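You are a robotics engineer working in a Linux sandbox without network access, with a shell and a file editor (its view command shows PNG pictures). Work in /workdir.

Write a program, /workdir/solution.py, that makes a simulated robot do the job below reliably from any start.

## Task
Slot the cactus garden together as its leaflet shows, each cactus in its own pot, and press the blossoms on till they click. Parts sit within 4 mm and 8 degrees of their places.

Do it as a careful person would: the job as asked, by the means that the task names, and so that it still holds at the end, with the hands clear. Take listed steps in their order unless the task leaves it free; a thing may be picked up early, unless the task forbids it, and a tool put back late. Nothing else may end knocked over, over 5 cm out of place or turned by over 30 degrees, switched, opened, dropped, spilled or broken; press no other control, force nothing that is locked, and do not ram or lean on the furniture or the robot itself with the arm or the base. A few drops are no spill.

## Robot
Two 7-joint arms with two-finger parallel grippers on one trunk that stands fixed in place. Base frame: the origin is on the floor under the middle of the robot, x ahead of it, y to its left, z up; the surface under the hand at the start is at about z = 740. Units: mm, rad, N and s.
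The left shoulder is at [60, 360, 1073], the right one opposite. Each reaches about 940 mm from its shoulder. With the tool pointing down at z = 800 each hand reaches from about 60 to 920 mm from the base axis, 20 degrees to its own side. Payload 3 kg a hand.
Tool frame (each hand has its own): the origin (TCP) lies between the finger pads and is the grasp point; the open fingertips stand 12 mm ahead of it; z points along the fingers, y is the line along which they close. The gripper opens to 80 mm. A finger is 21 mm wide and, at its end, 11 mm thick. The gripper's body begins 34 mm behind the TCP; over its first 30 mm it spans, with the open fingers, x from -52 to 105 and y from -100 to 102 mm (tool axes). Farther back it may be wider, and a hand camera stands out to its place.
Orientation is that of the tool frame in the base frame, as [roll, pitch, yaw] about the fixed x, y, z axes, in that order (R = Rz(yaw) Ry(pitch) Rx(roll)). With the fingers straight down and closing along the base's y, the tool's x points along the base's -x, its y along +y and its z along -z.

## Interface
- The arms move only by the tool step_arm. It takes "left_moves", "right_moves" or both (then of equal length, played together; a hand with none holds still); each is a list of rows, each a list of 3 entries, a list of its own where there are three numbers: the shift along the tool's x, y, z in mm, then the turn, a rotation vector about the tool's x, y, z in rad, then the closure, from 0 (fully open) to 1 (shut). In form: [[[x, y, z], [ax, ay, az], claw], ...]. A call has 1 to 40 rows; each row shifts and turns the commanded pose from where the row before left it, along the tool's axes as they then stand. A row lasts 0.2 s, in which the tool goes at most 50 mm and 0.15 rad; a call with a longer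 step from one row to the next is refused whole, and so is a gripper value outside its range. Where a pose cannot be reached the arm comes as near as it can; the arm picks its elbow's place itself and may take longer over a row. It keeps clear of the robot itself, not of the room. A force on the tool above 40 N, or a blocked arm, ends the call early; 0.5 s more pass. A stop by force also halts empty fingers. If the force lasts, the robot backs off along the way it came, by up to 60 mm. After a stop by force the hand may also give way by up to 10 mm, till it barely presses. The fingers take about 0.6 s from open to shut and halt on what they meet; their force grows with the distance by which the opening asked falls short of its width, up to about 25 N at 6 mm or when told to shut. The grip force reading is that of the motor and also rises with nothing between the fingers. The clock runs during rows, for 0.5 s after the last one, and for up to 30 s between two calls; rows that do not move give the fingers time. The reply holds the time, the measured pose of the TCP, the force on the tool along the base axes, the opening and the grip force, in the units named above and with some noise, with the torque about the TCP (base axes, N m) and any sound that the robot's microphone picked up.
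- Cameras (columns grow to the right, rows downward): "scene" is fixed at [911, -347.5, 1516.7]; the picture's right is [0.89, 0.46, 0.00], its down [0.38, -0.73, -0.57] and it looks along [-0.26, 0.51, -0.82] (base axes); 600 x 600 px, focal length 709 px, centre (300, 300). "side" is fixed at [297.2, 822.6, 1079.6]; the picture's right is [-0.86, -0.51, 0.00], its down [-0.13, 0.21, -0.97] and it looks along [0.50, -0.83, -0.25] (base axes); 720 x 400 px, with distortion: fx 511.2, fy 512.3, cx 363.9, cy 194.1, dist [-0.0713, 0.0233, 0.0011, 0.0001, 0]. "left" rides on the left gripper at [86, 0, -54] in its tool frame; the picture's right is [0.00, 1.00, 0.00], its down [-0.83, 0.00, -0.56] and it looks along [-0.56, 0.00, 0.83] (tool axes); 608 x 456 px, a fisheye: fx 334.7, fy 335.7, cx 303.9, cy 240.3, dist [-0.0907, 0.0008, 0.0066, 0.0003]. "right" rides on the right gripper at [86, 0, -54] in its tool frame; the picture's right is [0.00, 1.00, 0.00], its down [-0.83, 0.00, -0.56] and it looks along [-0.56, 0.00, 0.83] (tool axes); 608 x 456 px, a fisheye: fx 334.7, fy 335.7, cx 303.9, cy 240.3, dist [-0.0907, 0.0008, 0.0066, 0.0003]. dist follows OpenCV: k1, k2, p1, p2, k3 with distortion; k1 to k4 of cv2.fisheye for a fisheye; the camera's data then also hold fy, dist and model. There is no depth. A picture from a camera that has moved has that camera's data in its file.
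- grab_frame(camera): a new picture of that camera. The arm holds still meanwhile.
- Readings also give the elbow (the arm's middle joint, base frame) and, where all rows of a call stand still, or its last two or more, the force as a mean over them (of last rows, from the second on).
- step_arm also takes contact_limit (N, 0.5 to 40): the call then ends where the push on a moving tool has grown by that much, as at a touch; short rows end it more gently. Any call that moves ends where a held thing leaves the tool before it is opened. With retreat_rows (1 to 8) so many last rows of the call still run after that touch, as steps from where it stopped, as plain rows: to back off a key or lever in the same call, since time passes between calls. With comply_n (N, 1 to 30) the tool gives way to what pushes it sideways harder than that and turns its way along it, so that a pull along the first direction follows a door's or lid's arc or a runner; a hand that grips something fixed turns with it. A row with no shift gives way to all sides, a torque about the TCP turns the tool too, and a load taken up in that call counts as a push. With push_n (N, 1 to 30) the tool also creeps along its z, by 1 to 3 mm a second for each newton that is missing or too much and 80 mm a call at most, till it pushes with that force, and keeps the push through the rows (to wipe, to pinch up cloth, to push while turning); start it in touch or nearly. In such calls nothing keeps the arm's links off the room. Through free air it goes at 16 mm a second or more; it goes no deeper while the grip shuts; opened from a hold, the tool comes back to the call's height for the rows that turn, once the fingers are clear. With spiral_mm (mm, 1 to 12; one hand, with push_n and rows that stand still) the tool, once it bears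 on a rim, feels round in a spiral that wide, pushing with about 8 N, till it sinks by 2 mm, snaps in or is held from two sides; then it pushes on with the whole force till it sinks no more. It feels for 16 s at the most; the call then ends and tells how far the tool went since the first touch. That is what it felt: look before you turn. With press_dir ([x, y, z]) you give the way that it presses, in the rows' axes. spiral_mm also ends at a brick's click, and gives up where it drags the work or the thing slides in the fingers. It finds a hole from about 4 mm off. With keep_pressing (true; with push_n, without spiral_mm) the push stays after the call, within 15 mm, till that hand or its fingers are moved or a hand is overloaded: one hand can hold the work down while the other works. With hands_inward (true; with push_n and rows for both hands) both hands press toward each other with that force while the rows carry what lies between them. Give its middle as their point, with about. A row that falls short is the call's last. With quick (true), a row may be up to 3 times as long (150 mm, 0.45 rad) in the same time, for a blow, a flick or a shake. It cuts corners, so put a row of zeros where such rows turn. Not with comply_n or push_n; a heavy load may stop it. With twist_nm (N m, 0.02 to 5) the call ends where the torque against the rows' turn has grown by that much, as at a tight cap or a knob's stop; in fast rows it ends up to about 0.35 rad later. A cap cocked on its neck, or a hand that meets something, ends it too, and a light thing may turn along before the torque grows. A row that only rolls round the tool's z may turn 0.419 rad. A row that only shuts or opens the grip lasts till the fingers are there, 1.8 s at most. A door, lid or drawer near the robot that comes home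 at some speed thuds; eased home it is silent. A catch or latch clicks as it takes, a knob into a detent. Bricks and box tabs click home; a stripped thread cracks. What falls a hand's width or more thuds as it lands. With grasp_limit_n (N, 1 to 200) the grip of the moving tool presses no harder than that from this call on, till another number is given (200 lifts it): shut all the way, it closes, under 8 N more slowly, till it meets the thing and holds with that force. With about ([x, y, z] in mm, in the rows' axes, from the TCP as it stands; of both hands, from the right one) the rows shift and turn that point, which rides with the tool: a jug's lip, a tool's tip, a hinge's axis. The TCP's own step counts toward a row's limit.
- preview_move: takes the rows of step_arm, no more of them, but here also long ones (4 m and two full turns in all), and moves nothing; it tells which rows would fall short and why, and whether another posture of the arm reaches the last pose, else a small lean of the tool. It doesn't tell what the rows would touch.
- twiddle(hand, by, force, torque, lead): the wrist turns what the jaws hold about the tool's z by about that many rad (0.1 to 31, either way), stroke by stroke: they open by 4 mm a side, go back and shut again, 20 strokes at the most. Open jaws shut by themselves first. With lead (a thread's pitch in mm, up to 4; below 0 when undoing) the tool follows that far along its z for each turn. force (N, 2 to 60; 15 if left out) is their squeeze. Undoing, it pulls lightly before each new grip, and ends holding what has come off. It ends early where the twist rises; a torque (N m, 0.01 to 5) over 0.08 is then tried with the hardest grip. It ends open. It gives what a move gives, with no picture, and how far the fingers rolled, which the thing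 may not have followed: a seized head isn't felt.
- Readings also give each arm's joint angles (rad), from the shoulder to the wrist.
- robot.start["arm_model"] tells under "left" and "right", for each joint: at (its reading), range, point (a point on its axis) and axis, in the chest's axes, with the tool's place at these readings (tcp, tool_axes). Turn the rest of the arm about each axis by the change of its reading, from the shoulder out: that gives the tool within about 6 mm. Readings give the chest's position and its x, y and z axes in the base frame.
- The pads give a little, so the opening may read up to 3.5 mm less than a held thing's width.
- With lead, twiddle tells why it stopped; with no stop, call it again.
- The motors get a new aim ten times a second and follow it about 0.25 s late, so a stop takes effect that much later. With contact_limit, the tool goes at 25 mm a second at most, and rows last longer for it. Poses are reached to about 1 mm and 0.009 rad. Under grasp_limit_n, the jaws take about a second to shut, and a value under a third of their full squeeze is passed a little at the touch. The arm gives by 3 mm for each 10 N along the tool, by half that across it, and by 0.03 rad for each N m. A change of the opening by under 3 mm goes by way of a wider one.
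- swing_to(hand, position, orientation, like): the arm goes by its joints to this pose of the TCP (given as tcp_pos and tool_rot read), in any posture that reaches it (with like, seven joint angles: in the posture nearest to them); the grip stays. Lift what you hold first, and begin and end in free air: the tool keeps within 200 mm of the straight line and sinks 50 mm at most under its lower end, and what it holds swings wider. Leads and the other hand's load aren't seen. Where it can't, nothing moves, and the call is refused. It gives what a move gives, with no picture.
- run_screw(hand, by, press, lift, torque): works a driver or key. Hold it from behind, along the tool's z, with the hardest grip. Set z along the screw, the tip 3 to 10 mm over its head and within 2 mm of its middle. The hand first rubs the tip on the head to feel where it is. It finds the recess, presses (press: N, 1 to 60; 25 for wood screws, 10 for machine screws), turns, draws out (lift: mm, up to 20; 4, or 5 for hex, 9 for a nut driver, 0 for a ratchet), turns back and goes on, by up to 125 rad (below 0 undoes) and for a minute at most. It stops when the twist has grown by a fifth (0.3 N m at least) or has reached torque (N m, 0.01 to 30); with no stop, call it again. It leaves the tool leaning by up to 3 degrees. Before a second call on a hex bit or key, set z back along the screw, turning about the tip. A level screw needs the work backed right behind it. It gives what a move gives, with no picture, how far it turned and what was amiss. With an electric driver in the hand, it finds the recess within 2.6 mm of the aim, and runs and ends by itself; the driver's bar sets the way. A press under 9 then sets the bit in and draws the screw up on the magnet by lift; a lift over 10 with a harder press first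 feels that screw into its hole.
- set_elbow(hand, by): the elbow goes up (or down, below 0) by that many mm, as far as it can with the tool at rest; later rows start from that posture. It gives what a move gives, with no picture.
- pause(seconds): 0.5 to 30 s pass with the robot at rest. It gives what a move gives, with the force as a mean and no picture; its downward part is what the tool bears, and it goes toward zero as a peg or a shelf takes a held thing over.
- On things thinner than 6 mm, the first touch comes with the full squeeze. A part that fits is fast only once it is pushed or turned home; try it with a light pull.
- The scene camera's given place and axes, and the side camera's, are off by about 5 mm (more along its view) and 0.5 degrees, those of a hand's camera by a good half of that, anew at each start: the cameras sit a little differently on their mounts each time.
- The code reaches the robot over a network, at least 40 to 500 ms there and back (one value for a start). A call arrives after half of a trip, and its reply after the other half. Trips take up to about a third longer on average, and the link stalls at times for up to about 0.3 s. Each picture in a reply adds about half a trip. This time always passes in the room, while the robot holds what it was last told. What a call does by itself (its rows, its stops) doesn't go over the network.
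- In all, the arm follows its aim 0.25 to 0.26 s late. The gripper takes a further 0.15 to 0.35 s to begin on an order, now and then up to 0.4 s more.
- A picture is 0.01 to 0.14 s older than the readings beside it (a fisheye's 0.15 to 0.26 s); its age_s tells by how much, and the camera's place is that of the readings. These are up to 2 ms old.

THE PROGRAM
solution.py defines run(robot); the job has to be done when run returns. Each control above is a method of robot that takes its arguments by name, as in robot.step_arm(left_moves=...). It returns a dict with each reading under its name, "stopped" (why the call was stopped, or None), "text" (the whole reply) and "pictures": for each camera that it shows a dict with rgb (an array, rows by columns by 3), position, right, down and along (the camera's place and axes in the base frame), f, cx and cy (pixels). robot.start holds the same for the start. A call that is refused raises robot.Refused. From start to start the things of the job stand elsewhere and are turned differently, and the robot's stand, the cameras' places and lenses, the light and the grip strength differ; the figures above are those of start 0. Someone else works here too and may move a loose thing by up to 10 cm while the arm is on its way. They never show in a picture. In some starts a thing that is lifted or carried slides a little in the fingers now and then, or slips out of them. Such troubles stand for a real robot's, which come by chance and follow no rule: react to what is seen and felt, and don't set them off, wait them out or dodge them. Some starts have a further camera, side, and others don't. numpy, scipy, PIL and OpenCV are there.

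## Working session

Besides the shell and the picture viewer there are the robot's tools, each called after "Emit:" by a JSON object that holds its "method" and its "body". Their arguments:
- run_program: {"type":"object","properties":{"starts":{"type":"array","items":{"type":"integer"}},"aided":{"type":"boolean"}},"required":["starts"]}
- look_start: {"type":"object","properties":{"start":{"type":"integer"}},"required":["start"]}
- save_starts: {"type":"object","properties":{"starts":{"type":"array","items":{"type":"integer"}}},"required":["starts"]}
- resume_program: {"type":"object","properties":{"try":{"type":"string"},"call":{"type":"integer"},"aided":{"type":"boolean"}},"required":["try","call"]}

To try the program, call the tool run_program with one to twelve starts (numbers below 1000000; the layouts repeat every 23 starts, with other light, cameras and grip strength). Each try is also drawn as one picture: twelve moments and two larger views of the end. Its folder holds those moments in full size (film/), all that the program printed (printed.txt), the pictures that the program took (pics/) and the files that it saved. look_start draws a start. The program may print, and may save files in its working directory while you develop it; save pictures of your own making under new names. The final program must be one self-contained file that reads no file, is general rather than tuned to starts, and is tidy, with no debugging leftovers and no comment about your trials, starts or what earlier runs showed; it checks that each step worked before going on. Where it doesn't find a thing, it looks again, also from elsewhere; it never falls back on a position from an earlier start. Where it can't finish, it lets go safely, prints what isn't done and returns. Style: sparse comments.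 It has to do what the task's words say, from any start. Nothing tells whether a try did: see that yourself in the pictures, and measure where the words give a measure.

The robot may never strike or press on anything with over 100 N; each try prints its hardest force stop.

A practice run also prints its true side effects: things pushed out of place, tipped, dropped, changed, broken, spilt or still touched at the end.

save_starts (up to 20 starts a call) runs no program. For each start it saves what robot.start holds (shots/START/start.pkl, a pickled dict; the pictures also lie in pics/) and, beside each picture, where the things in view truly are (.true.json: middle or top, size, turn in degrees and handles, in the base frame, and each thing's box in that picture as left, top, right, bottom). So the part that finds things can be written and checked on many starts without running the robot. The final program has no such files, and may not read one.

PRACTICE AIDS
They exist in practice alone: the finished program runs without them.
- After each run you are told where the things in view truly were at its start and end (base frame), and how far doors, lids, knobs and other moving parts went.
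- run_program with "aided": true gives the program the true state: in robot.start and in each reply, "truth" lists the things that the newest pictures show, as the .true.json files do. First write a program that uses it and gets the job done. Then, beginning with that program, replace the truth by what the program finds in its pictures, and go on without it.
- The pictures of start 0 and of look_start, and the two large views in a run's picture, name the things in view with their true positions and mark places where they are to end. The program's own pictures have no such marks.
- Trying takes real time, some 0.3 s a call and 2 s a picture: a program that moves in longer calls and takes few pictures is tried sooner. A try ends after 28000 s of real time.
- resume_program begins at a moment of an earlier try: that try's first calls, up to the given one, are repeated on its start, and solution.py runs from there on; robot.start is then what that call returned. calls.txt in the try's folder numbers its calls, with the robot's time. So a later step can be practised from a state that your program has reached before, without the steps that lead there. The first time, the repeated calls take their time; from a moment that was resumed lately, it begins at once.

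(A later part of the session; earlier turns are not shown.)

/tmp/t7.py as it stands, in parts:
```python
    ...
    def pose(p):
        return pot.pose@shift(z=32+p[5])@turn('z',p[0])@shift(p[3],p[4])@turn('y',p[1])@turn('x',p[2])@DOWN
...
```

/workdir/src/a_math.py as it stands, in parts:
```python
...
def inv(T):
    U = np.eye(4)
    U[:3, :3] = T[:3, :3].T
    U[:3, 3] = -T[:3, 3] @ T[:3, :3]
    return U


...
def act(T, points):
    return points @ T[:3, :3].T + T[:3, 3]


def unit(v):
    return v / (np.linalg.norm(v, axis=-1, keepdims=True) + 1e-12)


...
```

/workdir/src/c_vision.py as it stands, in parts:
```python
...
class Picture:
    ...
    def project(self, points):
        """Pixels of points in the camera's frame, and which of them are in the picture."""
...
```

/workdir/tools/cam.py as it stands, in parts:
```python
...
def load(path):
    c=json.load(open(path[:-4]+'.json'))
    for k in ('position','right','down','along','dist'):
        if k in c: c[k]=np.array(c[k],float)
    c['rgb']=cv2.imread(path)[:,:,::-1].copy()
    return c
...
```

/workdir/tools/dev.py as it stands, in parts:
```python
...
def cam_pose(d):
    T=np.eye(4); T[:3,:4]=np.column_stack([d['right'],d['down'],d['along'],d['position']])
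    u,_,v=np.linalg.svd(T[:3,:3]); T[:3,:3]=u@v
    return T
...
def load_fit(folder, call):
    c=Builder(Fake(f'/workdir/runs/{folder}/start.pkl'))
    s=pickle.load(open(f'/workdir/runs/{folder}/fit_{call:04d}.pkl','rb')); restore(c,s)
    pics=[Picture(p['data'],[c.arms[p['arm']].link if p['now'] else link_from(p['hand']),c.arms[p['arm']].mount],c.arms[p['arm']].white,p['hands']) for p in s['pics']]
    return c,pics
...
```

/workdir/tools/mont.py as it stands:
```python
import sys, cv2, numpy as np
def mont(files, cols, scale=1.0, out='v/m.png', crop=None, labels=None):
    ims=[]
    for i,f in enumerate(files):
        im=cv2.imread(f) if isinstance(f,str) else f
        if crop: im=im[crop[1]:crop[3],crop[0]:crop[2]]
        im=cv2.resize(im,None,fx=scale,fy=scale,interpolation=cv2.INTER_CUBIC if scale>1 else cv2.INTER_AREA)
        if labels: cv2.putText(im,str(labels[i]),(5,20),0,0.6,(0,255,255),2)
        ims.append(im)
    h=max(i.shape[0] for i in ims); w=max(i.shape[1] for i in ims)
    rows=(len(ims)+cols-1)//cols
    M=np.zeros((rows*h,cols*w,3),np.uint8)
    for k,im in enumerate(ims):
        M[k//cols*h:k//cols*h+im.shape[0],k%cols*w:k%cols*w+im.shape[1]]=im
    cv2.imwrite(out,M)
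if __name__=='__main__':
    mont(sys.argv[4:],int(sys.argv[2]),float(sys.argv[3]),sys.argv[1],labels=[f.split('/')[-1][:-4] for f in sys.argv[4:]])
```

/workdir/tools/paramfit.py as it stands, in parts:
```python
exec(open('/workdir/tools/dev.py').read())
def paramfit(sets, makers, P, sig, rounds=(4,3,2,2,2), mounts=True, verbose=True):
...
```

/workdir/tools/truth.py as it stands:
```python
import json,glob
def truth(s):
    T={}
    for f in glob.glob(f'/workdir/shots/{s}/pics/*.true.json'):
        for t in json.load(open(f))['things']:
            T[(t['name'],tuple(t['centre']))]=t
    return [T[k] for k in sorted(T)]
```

View /workdir/v/a.png

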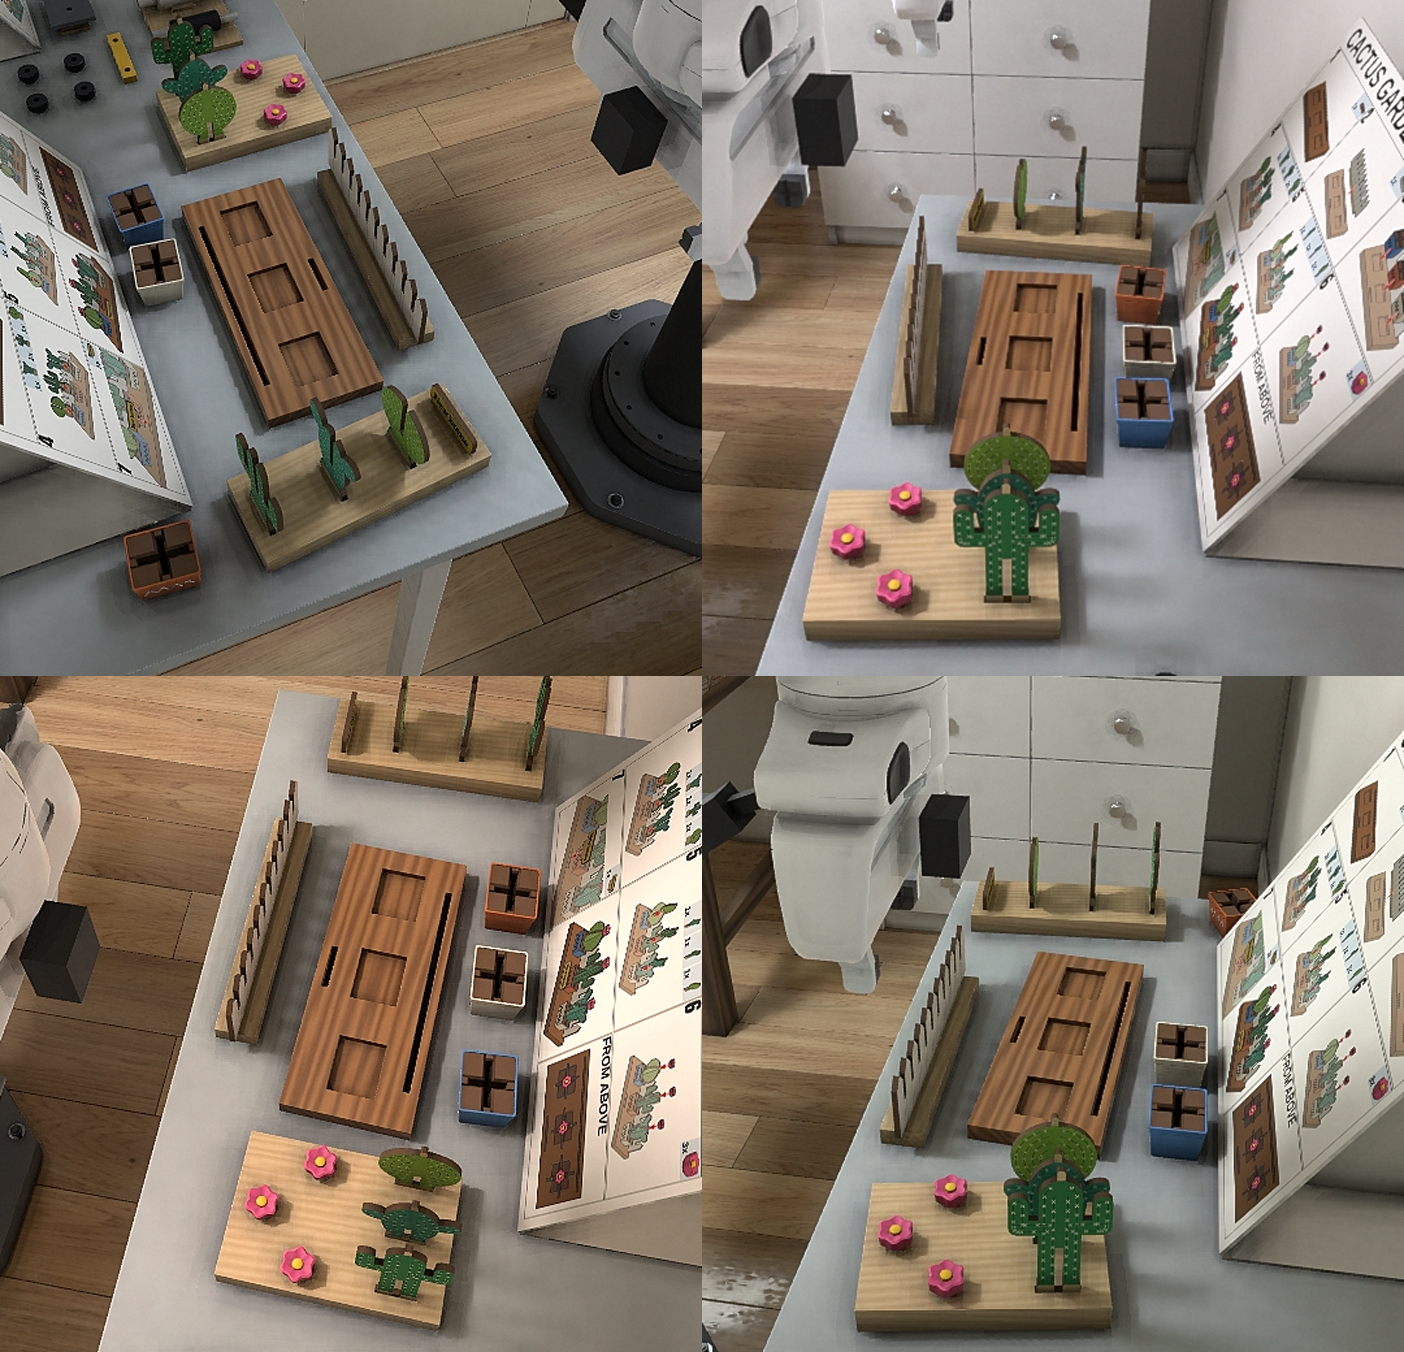

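```bash
cd /workdir/runs; for d in 011_start*; do echo $d; ls -l --time-style=full-iso $d | head -12; ls -l --time-style=full-iso $d/pics | awk 'NR==2||NR==30{print $6,$7,$9}'; done; tail -5 017_start0/calls.txt; du -sh 017_start0; df -h /workdir; grep -c . 017_start0/printed.txt; sed -n 1,200p 017_start0/printed.txt | cut -c1-200
```

```text
011_start10
total 5920
-rw-r--r-- 1 agent agent     319 1970-01-01 00:00:00.000000000 +0000 calls.txt
drwxr-xr-x 2 agent agent    4096 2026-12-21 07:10:26.882953891 +0000 film
-rw-r--r-- 1 agent agent  995047 1970-01-01 00:00:00.000000000 +0000 film.png
drwxr-xr-x 2 agent agent    4096 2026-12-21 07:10:15.423324797 +0000 pics
-rw-r--r-- 1 agent agent    1029 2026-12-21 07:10:17.694954303 +0000 printed.txt
-rw-r--r-- 1 agent agent   43444 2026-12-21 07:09:44.151280263 +0000 solution.py
-rw-r--r-- 1 agent agent 5004056 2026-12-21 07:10:17.694954303 +0000 survey.pkl
1970-01-01 00:00:00.000000000 000_left.json
011_start14
total 12552
-rw-r--r-- 1 agent agent      822 1970-01-01 00:00:00.000000000 +0000 calls.txt
drwxr-xr-x 2 agent agent     4096 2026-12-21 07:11:32.618950939 +0000 film
-rw-r--r-- 1 agent agent  1107869 1970-01-01 00:00:00.000000000 +0000 film.png
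drwxr-xr-x 2 agent agent     4096 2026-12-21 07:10:51.759331992 +0000 pics
-rw-r--r-- 1 agent agent     2028 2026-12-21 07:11:24.418951307 +0000 printed.txt
-rw-r--r-- 1 agent agent    43444 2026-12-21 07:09:43.407108475 +0000 solution.py
-rw-r--r-- 1 agent agent 11679462 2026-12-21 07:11:24.442951306 +0000 survey.pkl
1970-01-01 00:00:00.000000000 000_left.json
1970-01-01 00:00:00.000000000 044_right.json
011_start3
total 12452
-rw-r--r-- 1 agent agent      822 1970-01-01 00:00:00.000000000 +0000 calls.txt
drwxr-xr-x 2 agent agent     4096 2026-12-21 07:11:35.318950817 +0000 film
-rw-r--r-- 1 agent agent  1004581 1970-01-01 00:00:00.000000000 +0000 film.png
drwxr-xr-x 2 agent agent     4096 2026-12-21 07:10:55.047033396 +0000 pics
-rw-r--r-- 1 agent agent     2039 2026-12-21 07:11:27.190951182 +0000 printed.txt
-rw-r--r-- 1 agent agent    43444 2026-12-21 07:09:55.443703549 +0000 solution.py
-rw-r--r-- 1 agent agent 11679462 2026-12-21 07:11:27.198951182 +0000 survey.pkl
1970-01-01 00:00:00.000000000 000_left.json
1970-01-01 00:00:00.000000000 044_right.json
011_start7
total 12532
-rw-r--r-- 1 agent agent      822 1970-01-01 00:00:00.000000000 +0000 calls.txt
drwxr-xr-x 2 agent agent     4096 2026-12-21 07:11:33.730950889 +0000 film
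-rw-r--r-- 1 agent agent  1088364 1970-01-01 00:00:00.000000000 +0000 film.png
drwxr-xr-x 2 agent agent     4096 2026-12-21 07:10:52.980891277 +0000 pics
-rw-r--r-- 1 agent agent     2023 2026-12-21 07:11:25.558951256 +0000 printed.txt
-rw-r--r-- 1 agent agent    43444 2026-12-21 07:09:44.656944518 +0000 solution.py
-rw-r--r-- 1 agent agent 11679462 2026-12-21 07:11:25.562951256 +0000 survey.pkl
1970-01-01 00:00:00.000000000 000_left.json
1970-01-01 00:00:00.000000000 044_right.json
573 851.1 s grab_frame
574 851.4 s preview_move
575 851.5 s preview_move
576 851.7 s preview_move
577 851.9 s preview_move
163M	017_start0
Filesystem      Size  Used Avail Use% Mounted on
/dev/vda        252G  2.0G   80G   3% /
185
leaflet [843.5  127.04 744.  ] -0.91 0.4
leaflet [ 833.63 -493.1   744.  ] -0.91 0.27
leaflet [845.8  132.58 743.17] -0.67 0.61
leaflet [ 838.41 -499.58  743.17] -0.67 0.34
find pegged paddle [0.38, 0.16, 0.15] [729.57 -79.67 743.07]
base [-1.2 -0.5 -0.7] -0.2; fence block [-1.3 -0.3 -1. ] -0.5; fence [-1.4 -0.3 -0.4] -0.5; broad round [ 0.5 -0.4 -0.8] -0.1; broad tall [ 0.5 -0.2 -1.2] -0.3; broad paddle [ 0.4 -0.3 -1.1] -0.1; peg
#40 surveyed t=46 cpu=17
fence l w5 t0 y-90 e0/0 r21,21 c0
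 pick [ 1.48 -1.58 -0.79 -0.03 -0.2  -0.14] [0.65, 0.61]
 width 4.6 [ 0.2 -0.4 -0.5]
 slip [ 0.69 -0.36  0.18 -0.   -0.06  0.25] +- [0.18 0.08 0.28] off [-1.9   1.03 30.62 -0.03  0.16 -0.3 ] [0.58 0.68]
 slip [ 0.61 -0.38  0.27  0.08 -0.09  0.22] +- [0.18 0.09 0.29] off [ 0.67 -0.4  17.48  1.98 -0.14  0.14] [0.61 0.57]
#65 hover fence t=95 cpu=21
 insert [0. 0.] -1.51 True 
 placed [-0.22  0.01 -2.15 -0.85  0.16 -0.03] [  0.54 361.2 ]
base [-0.3 -0.  -1.2] -0.3; fence [-0.3  0.3 -3.5] -0.3
#70 fence done t=103 cpu=21
blue pot l w53 t7 y0 e0/0 r9,8 c3
 pick [ 1.71  0.45  0.3   0.06 -0.08  0.17] [0.42, 0.5]
 width 51.8 [ 0.3 -0.4 -0.3]
 slip [-1.26 -0.37  0.56  0.33  0.5  -0.48] +- [0.14 0.09 0.12] off [ 1.    0.42 25.17 -0.36  0.51  0.31] [0.54 0.64]
 slip [-1.32 -0.39  0.54  0.55  0.48 -0.13] +- [0.14 0.09 0.12] off [ 0.25 -0.27 10.85 -0.23 -0.03 -0.03] [0.56 0.64]
#97 hover blue pot t=137 cpu=23
 insert [0. 0.] 0.34 True 
 placed [-0.73  0.1   0.38 -0.24  0.25 -0.48] [  0.56 202.99]
base [-0.9 -1.5 -1.2] -0.3; blue pot [ 0.  -1.3 -0.8] -0.8
#102 blue pot done t=144 cpu=23
cream pot r w45 t7 y89 e0/0 r10,10 c21 @[-24 -44  16]
 pick [ 1.55 -2.62 -0.37 -0.14  0.31 -0.13] [0.54, 0.73]
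 width 43.7 [ 0.1 -0.8 -0.2]
 slip [ 0.61 -0.55 -1.55  0.31  0.14  0.08] +- [0.13 0.08 0.11] off [-0.91 -1.17 19.98 -0.11 -0.36 -0.31] [0.71 0.5 ]
 slip [ 0.56 -0.58 -1.5   0.25  0.17  0.13] +- [0.13 0.08 0.11] off [-0.7  -0.21  5.18 -0.18  0.06  0.18] [0.67 0.49]
#131 hover cream pot t=191 cpu=33
 insert [0. 0.] 0.87 True 
 placed [ 0.4  -0.51  0.15  0.1   0.6   0.25] [  0.72 229.19]
cream pot l w53 t44 y-180 e0/0 r18,7 c8
 pick [-0.82  1.18  0.11  0.5  -0.36  0.34] [0.57, 0.85]
 width 52.0 [-0.5  0.7 -0.2]
 slip [-0.07 -0.27  0.75  0.24  0.18  0.04] +- [0.2  0.15 0.21] off [ 0.23 -0.49 25.36  0.26 -0.18  0.2 ] [0.65 0.43]
 slip [ 0.13 -0.32  0.56  0.1   0.37 -0.03] +- [0.21 0.15 0.22] off [-0.08 -0.76 11.62 -0.37 -0.17  0.28] [0.65 0.41]
#165 hover cream pot t=234 cpu=38
 insert [0. 0.] 0.15 True 
 placed [ 0.96 -0.12  0.17 -1.33 -0.43 -0.05] [  0.77 178.37]
base [ 0.2  0.5 -0.4] -0.2; cream pot [ 0.7 -0.3 -0.5] -0.3
#170 cream pot done t=240 cpu=38
orange pot l w53 t0 y0 e0/0 r7,8 c2
 pick [-0.85  0.04  0.2  -0.29  0.22 -0.06] [0.44, 0.6]
 width 51.9 [-0.6 -0.1  0.2]
 slip [-0.53 -0.43  1.05  0.26  0.45 -0.03] +- [0.15 0.09 0.13] off [-0.7  -0.17 24.83  0.05 -0.31  0.12] [0.47 0.52]
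 slip [ 0.05 -0.32  0.15  0.26 -0.61 -0.13] +- [0.15 0.08 0.12] off [ 0.26  0.05 12.58  0.04  1.01  0.19] [0.48 0.49]
#213 hover orange pot t=282 cpu=43
 insert [0. 0.] -0.26 True 
 placed [ 0.9  -0.35  0.16  0.14 -0.45 -0.6 ] [  0.51 186.43]
base [ 0.6 -0.5 -0.7] -0.1; orange pot [ 0.8 -0.1 -0.6] 0.3
#218 orange pot done t=288 cpu=43
broad tall l w5 t0 y-90 e0/0 r30,30 c0
 pick [ 0.3   0.3  -0.42 -0.06 -0.08  0.22] [0.48, 0.59]
 width 4.7 [-0.2  1.2  0.3]
 slip [-0.23 -0.48 -1.22  0.19 -0.13  0.18] +- [0.5  0.08 0.42] off [ 0.43 -0.3  47.41 -0.18 -0.27  0.09] [0.51 0.54]
 slip [ 0.42 -0.45 -1.46  0.13  0.    0.18] +- [0.46 0.08 0.4 ] off [-0.67  1.01 31.5   0.09  0.35 -0.33] [0.55 0.48]
#245 hover broad tall t=323 cpu=45
 insert [0. 0.] -1.88 True 
 placed [ 0.2  -0.73 -0.93  0.54 -0.31  0.09] [  0.42 341.57]
base [ 0.4 -0.7 -0.8] -0.3; broad tall [ 1.4 -1.4 -1. ] -0.8
#250 broad tall done t=332 cpu=46
broad paddle l w5 t1 y-90 e0/0 r25,13 c0
 pick [-0.42 -0.61  0.02 -0.19  0.06 -0.29] [0.4, 0.54]
 width 4.7 [ 0.1 -0.1  0.1]
 slip [-0.86 -0.28  0.32  0.13  0.33 -0.06] +- [0.42 0.14 0.38] off [-1.6  -0.4  45.04 -0.92 -1.38  0.27] [0.5  0.73]
 slip [-0.56 -0.27  0.26  0.13  0.36 -0.03] +- [0.41 0.14 0.37] off [ 1.41  0.6  30.62  0.26  0.56 -0.24] [0.48 0.72]
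#277 hover broad paddle t=370 cpu=48
 insert [0. 0.] -0.21 True 
 placed [ 0.22 -0.31 -0.66  0.06 -0.27 -0.14] [  0.42 222.7 ]
base [ 0.2 -0.8 -0.5] -0.3; broad paddle [-0.1 -1.7 -1.1] -0.8
#282 broad paddle done t=379 cpu=48
broad round l w5 t0 y-90 e0/0 r30,22 c0
 pick [-0.78  0.21 -0.11  0.04  0.1  -0.44] [0.39, 0.54]
 width 4.4 [-0.7 -0.4  0.4]
 slip [-0.92 -0.45  0.77  0.16  0.32 -0.03] +- [0.56 0.12 0.43] off [ 0.49  0.78 44.54 -0.07 -0.03 -0.03] [0.52 0.57]
 slip [-0.78 -0.36  0.59  0.05  0.61 -0.25] +- [0.53 0.13 0.4 ] off [-0.82 -0.9  31.61 -0.38 -0.39  0.17] [0.51 0.58]
#313 hover broad round t=417 cpu=51
 insert [0. 0.] -1.16 True 
 placed [ 1.38  1.35 -0.86 -0.72 -0.35 -0.43] [  0.46 158.76]
base [ 0.  -0.5 -0.5] -0.4; broad round [-0.  -2.1 -1.2] -1.0
#318 broad round done t=427 cpu=51
pegged tall l w5 t14 y0 e0/21 r12,8 c5
 pick [ 0.8   2.92  0.82  0.38 -0.17  0.17] [0.37, 0.65]
 width 4.6 [-1.   0.3  0.5]
 slip [-0.91 -0.39  0.34  0.14 -0.35  0.22] +- [0.5  0.12 0.53] off [  1.36   2.14 134.75   0.29  -0.05  -0.83] [0.49 0.46]
 slip [-0.75 -0.36  0.6   0.12 -0.25  0.18] +- [0.48 0.11 0.51] off [ -1.11  -0.86 120.22  -0.13   0.24   0.02] [0.53 0.46]
#345 hover pegged tall t=463 cpu=53
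 insert [0. 0.] -5.78 False 
 placed [-0.05  0.3   0.14  0.23 -0.21 -0.12] [  0.36 180.85]
base [0.3 0.7 0.1] -0.3; pegged tall [0.7 0.5 0.1] -0.5
#352 pegged tall done t=485 cpu=53
pegged paddle r w5 t0 y179 e0/21 r9,8 c3
 pick [ 0.58  1.11 -0.36  0.29  0.18 -0.08] [0.35, 0.62]
 width 4.7 [ 0.8  0.1 -1.3]
 slip [ 0.67 -0.43  0.1   0.28 -0.19 -0.07] +- [0.65 0.15 0.59] off [  0.35  -0.13 118.29  -0.57   0.11  -0.08] [0.43 0.42]
 slip [-0.46 -0.41  0.47  0.29  0.29 -0.11] +- [0.56 0.15 0.55] off [ -0.73   0.72 102.2    0.54  -0.04  -0.3 ] [0.41 0.42]
#379 hover pegged paddle t=523 cpu=56
 insert [0. 0.] -3.53 False 
 placed [ 0.29 -0.44 -0.12  0.48  0.03 -0.17] [  0.41 127.13]
base [ 0.2  0.5 -0.2] -0.2; pegged paddle [ 0.3  0.6 -0.4] -0.4
#385 pegged paddle done t=541 cpu=56
pegged round l w5 t0 y0 e0/21 r7,8 c5
 pick [0.   0.32 0.15 0.4  0.59 0.55] [0.39, 0.47]
 width 4.7 [-0.5  0.2 -0.5]
 slip [-0.42 -0.35  0.88  0.16  0.18  0.23] +- [0.76 0.15 0.48] off [  0.97  -1.06 108.32   0.36   0.32  -0.61] [0.53 0.51]
 slip [-0.   -0.33  0.75  0.24  0.27  0.21] +- [0.63 0.14 0.48] off [ 0.97 -0.06 95.08 -0.01 -0.3  -0.12] [0.54 0.52]
#412 hover pegged round t=579 cpu=58
 insert [0. 0.] 35.09 False 
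 insert [0.6 0. ] 38.0 False 
 insert [-0.6 -0. ] 33.5 False 
 insert [1.2 0. ] 36.01 False 
 insert [-1.2 -0. ] 31.82 False 
 insert [0.3 0. ] 34.32 False 
 insert [-0.3 -0. ] 33.91 False 
 insert [0.9 0. ] 36.72 False 
 insert [-0.9 -0. ] 35.6 False 
 insert [1.7 0. ] 36.9 False 
 insert [-1.7 -0. ] 33.3 False 
 placed [-0.13 -0.39  0.06 -0.11  0.21  0.02] [  0.42 111.97]
base [-1.7 -1.  -0.9] 0.0; pegged round [-1.1 -0.8 -1.3] -0.4
#428 pegged round done t=650 cpu=58
blossom 0 l w22 t0 y-90 e0/0 r3,6 c5
 pick [ 0.84 -1.11 -0.6   0.15  0.18 -0.29] [0.34, 0.42]
 width 22.4 [-0.4 -0.6  0. ]
 slip [ 0.52 -0.17 -0.68 -0.05 -0.63  0.01] +- [0.57 0.19 0.4 ] off [-0.53  1.53 29.62 -1.54 -1.18 -0.04] [0.29 0.41]
 slip [ 0.52 -0.15 -0.76 -0.08 -1.88  0.1 ] +- [0.5  0.19 0.36] off [ 0.16 -0.71 14.21 -0.77 -1.4  -0.08] [0.32 0.44]
#468 hover blossom 0 t=694 cpu=63
 insert [0. 0.] 1.2 True heard: snap
 press 6 [ 0.03 -0.12  1.09] [-0.2 -1.2  0.2] 
 press 10 [ 0.13 -0.72  1.09] [-0.7  0.5  1. ] 
 press 14 [ 0.13 -0.02  1.09] [-0.1 -0.5  0.7] 
 press 18 [ 0.23 -0.92  1.39] [ 0.7 -0.9  2.3] 
 press 22 [ 1.53 -0.82  1.39] [0.5 0.4 3.6] 
 placed [-0.28  0.11  1.29 -0.57 -3.55 -3.48] [ 0.38 75.31]
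base [-0.4  0.2 -0.5] -0.2; blossom 0 [-0.1  0.3 -0.1] -27.2
#478 blossom 0 done t=713 cpu=63
blossom 1 l w22 t0 y-90 e0/0 r3,9 c5
 pick [-1.36 -0.63  0.88  0.04  0.62 -0.07] [0.45, 0.46]
 width 22.4 [ 0.   1.1 -0.1]
 slip [ 0.45 -0.25 -0.24  0.05  0.57 -0.09] +- [0.58 0.19 0.4 ] off [ 1.28  0.69 29.   -0.43  0.04  0.28] [0.29 0.34]
 slip [ 0.26 -0.22 -0.14 -0.01 -0.   -0.1 ] +- [0.51 0.19 0.35] off [-0.43  0.39 13.64 -0.77  1.    0.17] [0.33 0.36]
#510 hover blossom 1 t=756 cpu=67
 insert [0. 0.] 0.67 True heard: snap
 press 6 [-0.12 -0.41  0.46] [ 0.1 -0.3  0.2] 
 press 10 [-0.02 -0.71  0.36] [-0.9  0.2  0.8] 
 press 14 [-0.42 -0.81  0.26] [0.  0.5 2.7] 
 press 18 [ 0.28 -0.81  0.06] [-0.1  0.3  2.2] 
 press 22 [ 1.18 -0.51 -2.34] [-1.2  0.4 22.8] 
 placed [-0.78 -0.17  0.54  1.95 -0.98  3.84] [ 0.33 76.7 ]
base [ 0.2 -1.1 -0.2] -0.2; blossom 1 [ 0.9 -3.  -0.1] 25.7
#520 blossom 1 done t=776 cpu=67
blossom 2 l w22 t0 y-90 e0/0 r3,9 c5
 pick [ 0.38  0.47  0.69 -0.02 -0.21  0.13] [0.46, 0.44]
 width 22.8 [-0.1  0.5 -0.1]
 slip [ 0.13 -0.22 -0.79  0.07 -0.7   0.07] +- [0.57 0.18 0.4 ] off [ 0.37 -0.56 29.6   1.16 -1.21 -0.12] [0.36 0.39]
 slip [ 0.48 -0.23 -0.97  0.12 -0.19  0.07] +- [0.51 0.17 0.34] off [ 0.24  0.12 13.92 -0.31  0.18 -0.29] [0.37 0.4 ]
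#555 hover blossom 2 t=818 cpu=71
 insert [0. 0.] -0.05 True heard: snap
 press 6 [-1.18  0.27 -0.05] [ 1.4 -0.1  1.5] 
 press 10 [-0.88 -0.23 -0.15] [0.  0.1 1.4] 
 press 14 [-0.88  0.37 -0.25] [-0.5 -0.6  1.7] 
 press 18 [-0.78 -0.13 -0.45] [ 0.1 -1.2  2.4] 
 press 22 [ 0.72 -0.53 -1.65] [-1.6  0.1 20.5] 
 placed [-0.2   0.07  1.34  2.08 -1.47 -1.88] [ 0.41 77.36]
base [ 0.2 -1.1  0.2] -0.1; blossom 2 [ 0. -2.  1.] -29.3
#565 blossom 2 done t=838 cpu=71
sign l w66 t55 y-180 e0/0 r4,2 c11
Traceback (most recent call last):
  File "solution.py", line 1361, in run
    while not c.install(job): pass
              ~~~~~~~~~^^^^^
  File "solution.py", line 1256, in install
    self.pick(plan)
    ~~~~~~~~~^^^^^^
  File "solution.py", line 1174, in pick
    raise Trouble("no way to the " + part.name)
<run_path>.Trouble: no way to the sign
```

```bash
cd /workdir; export OMP_NUM_THREADS=1; cat > /tmp/p5.py <<'E'
exec(open('/workdir/tools/dev.py').read())
c,pics=load_fit('017_start0',40)
ims=[]
for name,z in (('sign',18),('blue pot',14),('orange pot',14)):
    t=c.things[name]; got=[]
    for p in pics:
        L=inv(p.pose)@t.pose
        uv,ok=p.project(act(L,np.array([[0,0,z]])))
        if not ok[0]: continue
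        eye=inv(L)[:3,3]; d=np.linalg.norm(eye)
        got.append((abs(eye[0])/d/d,eye,p,uv[0],d))
    got.sort(key=lambda g:-g[0])
    sel=[g for g in got if g[1][0]>0][:2]+[g for g in got if g[1][0]<0][:2]
    sel+=[g for g in got if not any(g is s for s in sel)][:4-len(sel)]
    for _,eye,p,uv,d in sel:
        r=int(335*48/d); im=cv2.getRectSubPix(p.data['rgb'][:,:,::-1].copy(),(2*r,2*r),tuple(map(float,uv)))
        im=cv2.resize(np.clip(im*1.4,0,255).astype(np.uint8),(300,300),interpolation=cv2.INTER_CUBIC)
        w=t.pose[:3,:3]@eye
        cv2.putText(im,'%s %d %d %d'%(name,*w),(3,14),0,0.45,(255,255,255),1); ims.append(im)
mont(ims,4,1,'/workdir/v/a.png')
E
python3 /tmp/p5.py; head -c 1500 shots/0/pics/000_scene.true.json; ls v | head -30
```

```text
{"time_s": 0.0, "things": [{"name": "garden base", "centre": [705.0, 135.0, 748.0], "size": [270.0, 110.0, 16.0], "yaw": -90.0, "tilt": 0, "foot_top_z": [740.0, 756.0], "box": [235, 225, 404, 416]}, {"name": "picket fence", "centre": [616.0, 134.0, 780.0], "size": [246.0, 5.0, 68.0], "yaw": -90.0, "tilt": 0, "foot_top_z": [746.0, 814.0], "box": [209, 197, 308, 355]}, {"name": "yellow sign", "centre": [590.0, 358.0, 768.0], "size": [66.0, 5.0, 31.0], "yaw": -80.0, "tilt": 0, "foot_top_z": [752.0, 783.0], "box": [313, 143, 329, 182]}, {"name": "blue pot", "centre": [807.0, 73.0, 756.0], "size": [53.0, 45.0, 32.0], "yaw": -85.0, "tilt": 0, "foot_top_z": [740.0, 772.0], "box": [353, 348, 403, 406]}, {"name": "broad round cactus half", "centre": [638.0, 367.0, 789.0], "size": [70.0, 5.0, 90.0], "yaw": -80.0, "tilt": 0, "foot_top_z": [744.0, 834.0], "box": [347, 131, 363, 185]}, {"name": "pegged round cactus half", "centre": [730.0, -37.0, 793.0], "size": [62.0, 5.0, 98.0], "yaw": 2.0, "tilt": 0, "foot_top_z": [744.0,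 842.0], "box": [252, 389, 304, 431]}, {"name": "orange pot", "centre": [804.0, 232.0, 756.0], "size": [53.0, 45.0, 32.0], "yaw": -100.0, "tilt": 0, "foot_top_z": [740.0, 772.0], "box": [400, 256, 451, 309]}, {"name": "broad tall cactus half", "centre": [766.0, 389.0, 801.0], "size": [75.0, 5.0, 115.0], "yaw": -80.0, "tilt": 0, "foot_top_z": [744.0, 859.0], "box": [436, 139, 456, 205]}, {"name": "pegged tall cactus half", "centre": [733.0, -118.0, 806.0], "size": [67.0a.png
b.png
```

View /workdir/v/a.png

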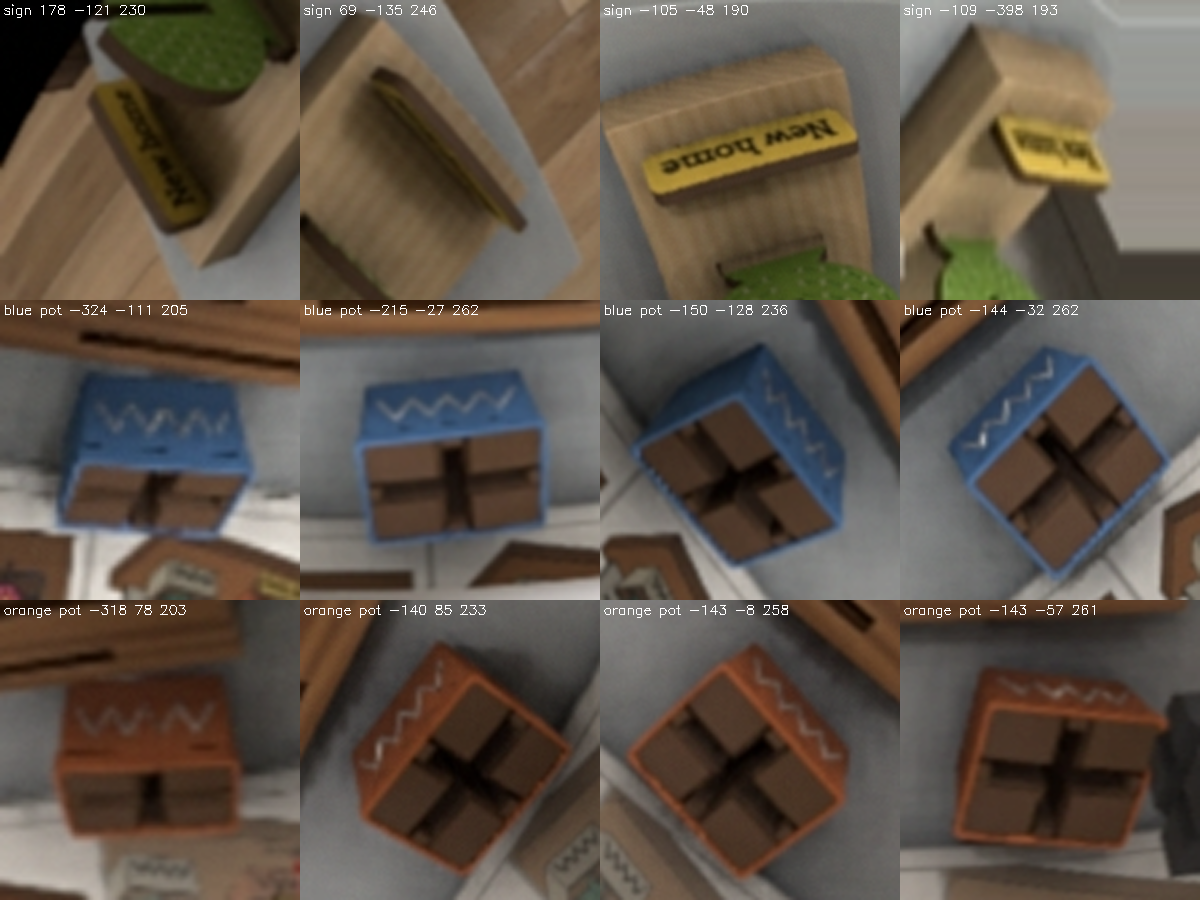

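```bash
cd /workdir; export OMP_NUM_THREADS=1; cat > /tmp/p6.py <<'E'
exec(open('/workdir/tools/dev.py').read())
import os
cand=[]
for n in range(23):
    for cam in ('scene','side'):
        f=f'/workdir/shots/{n}/pics/000_{cam}'
        if not os.path.exists(f+'.png'): continue
        d=json.load(open(f+'.json'))
        for t in json.load(open(f+'.true.json'))['things']:
            if t['name'].endswith(' pot'):
                a=np.radians(t['yaw']+90); v=np.array(d['position'])-t['centre']; 
                cand.append((unit(v)@[np.cos(a),np.sin(a),0],n,cam,t['name'],t['box'],t['yaw']))
cand.sort(key=lambda c:-c[0]); ims=[]
for s,n,cam,name,b,yaw in cand[:12]+cand[-4:]:
    im=cv2.imread(f'/workdir/shots/{n}/pics/000_{cam}.png')[max(0,b[1]-4):b[3]+4,max(0,b[0]-4):b[2]+4]
    im=cv2.resize(np.clip(im*1.7,0,255).astype(np.uint8),(240,240),interpolation=cv2.INTER_CUBIC)
    cv2.putText(im,'%d %s %.2f yaw %d'%(n,name,s,yaw),(3,14),0,0.45,(0,255,255),1); ims.append(im)
mont(ims,4,1,'/workdir/v/a.png')
E
python3 /tmp/p6.py
```

```text
(no output)
```

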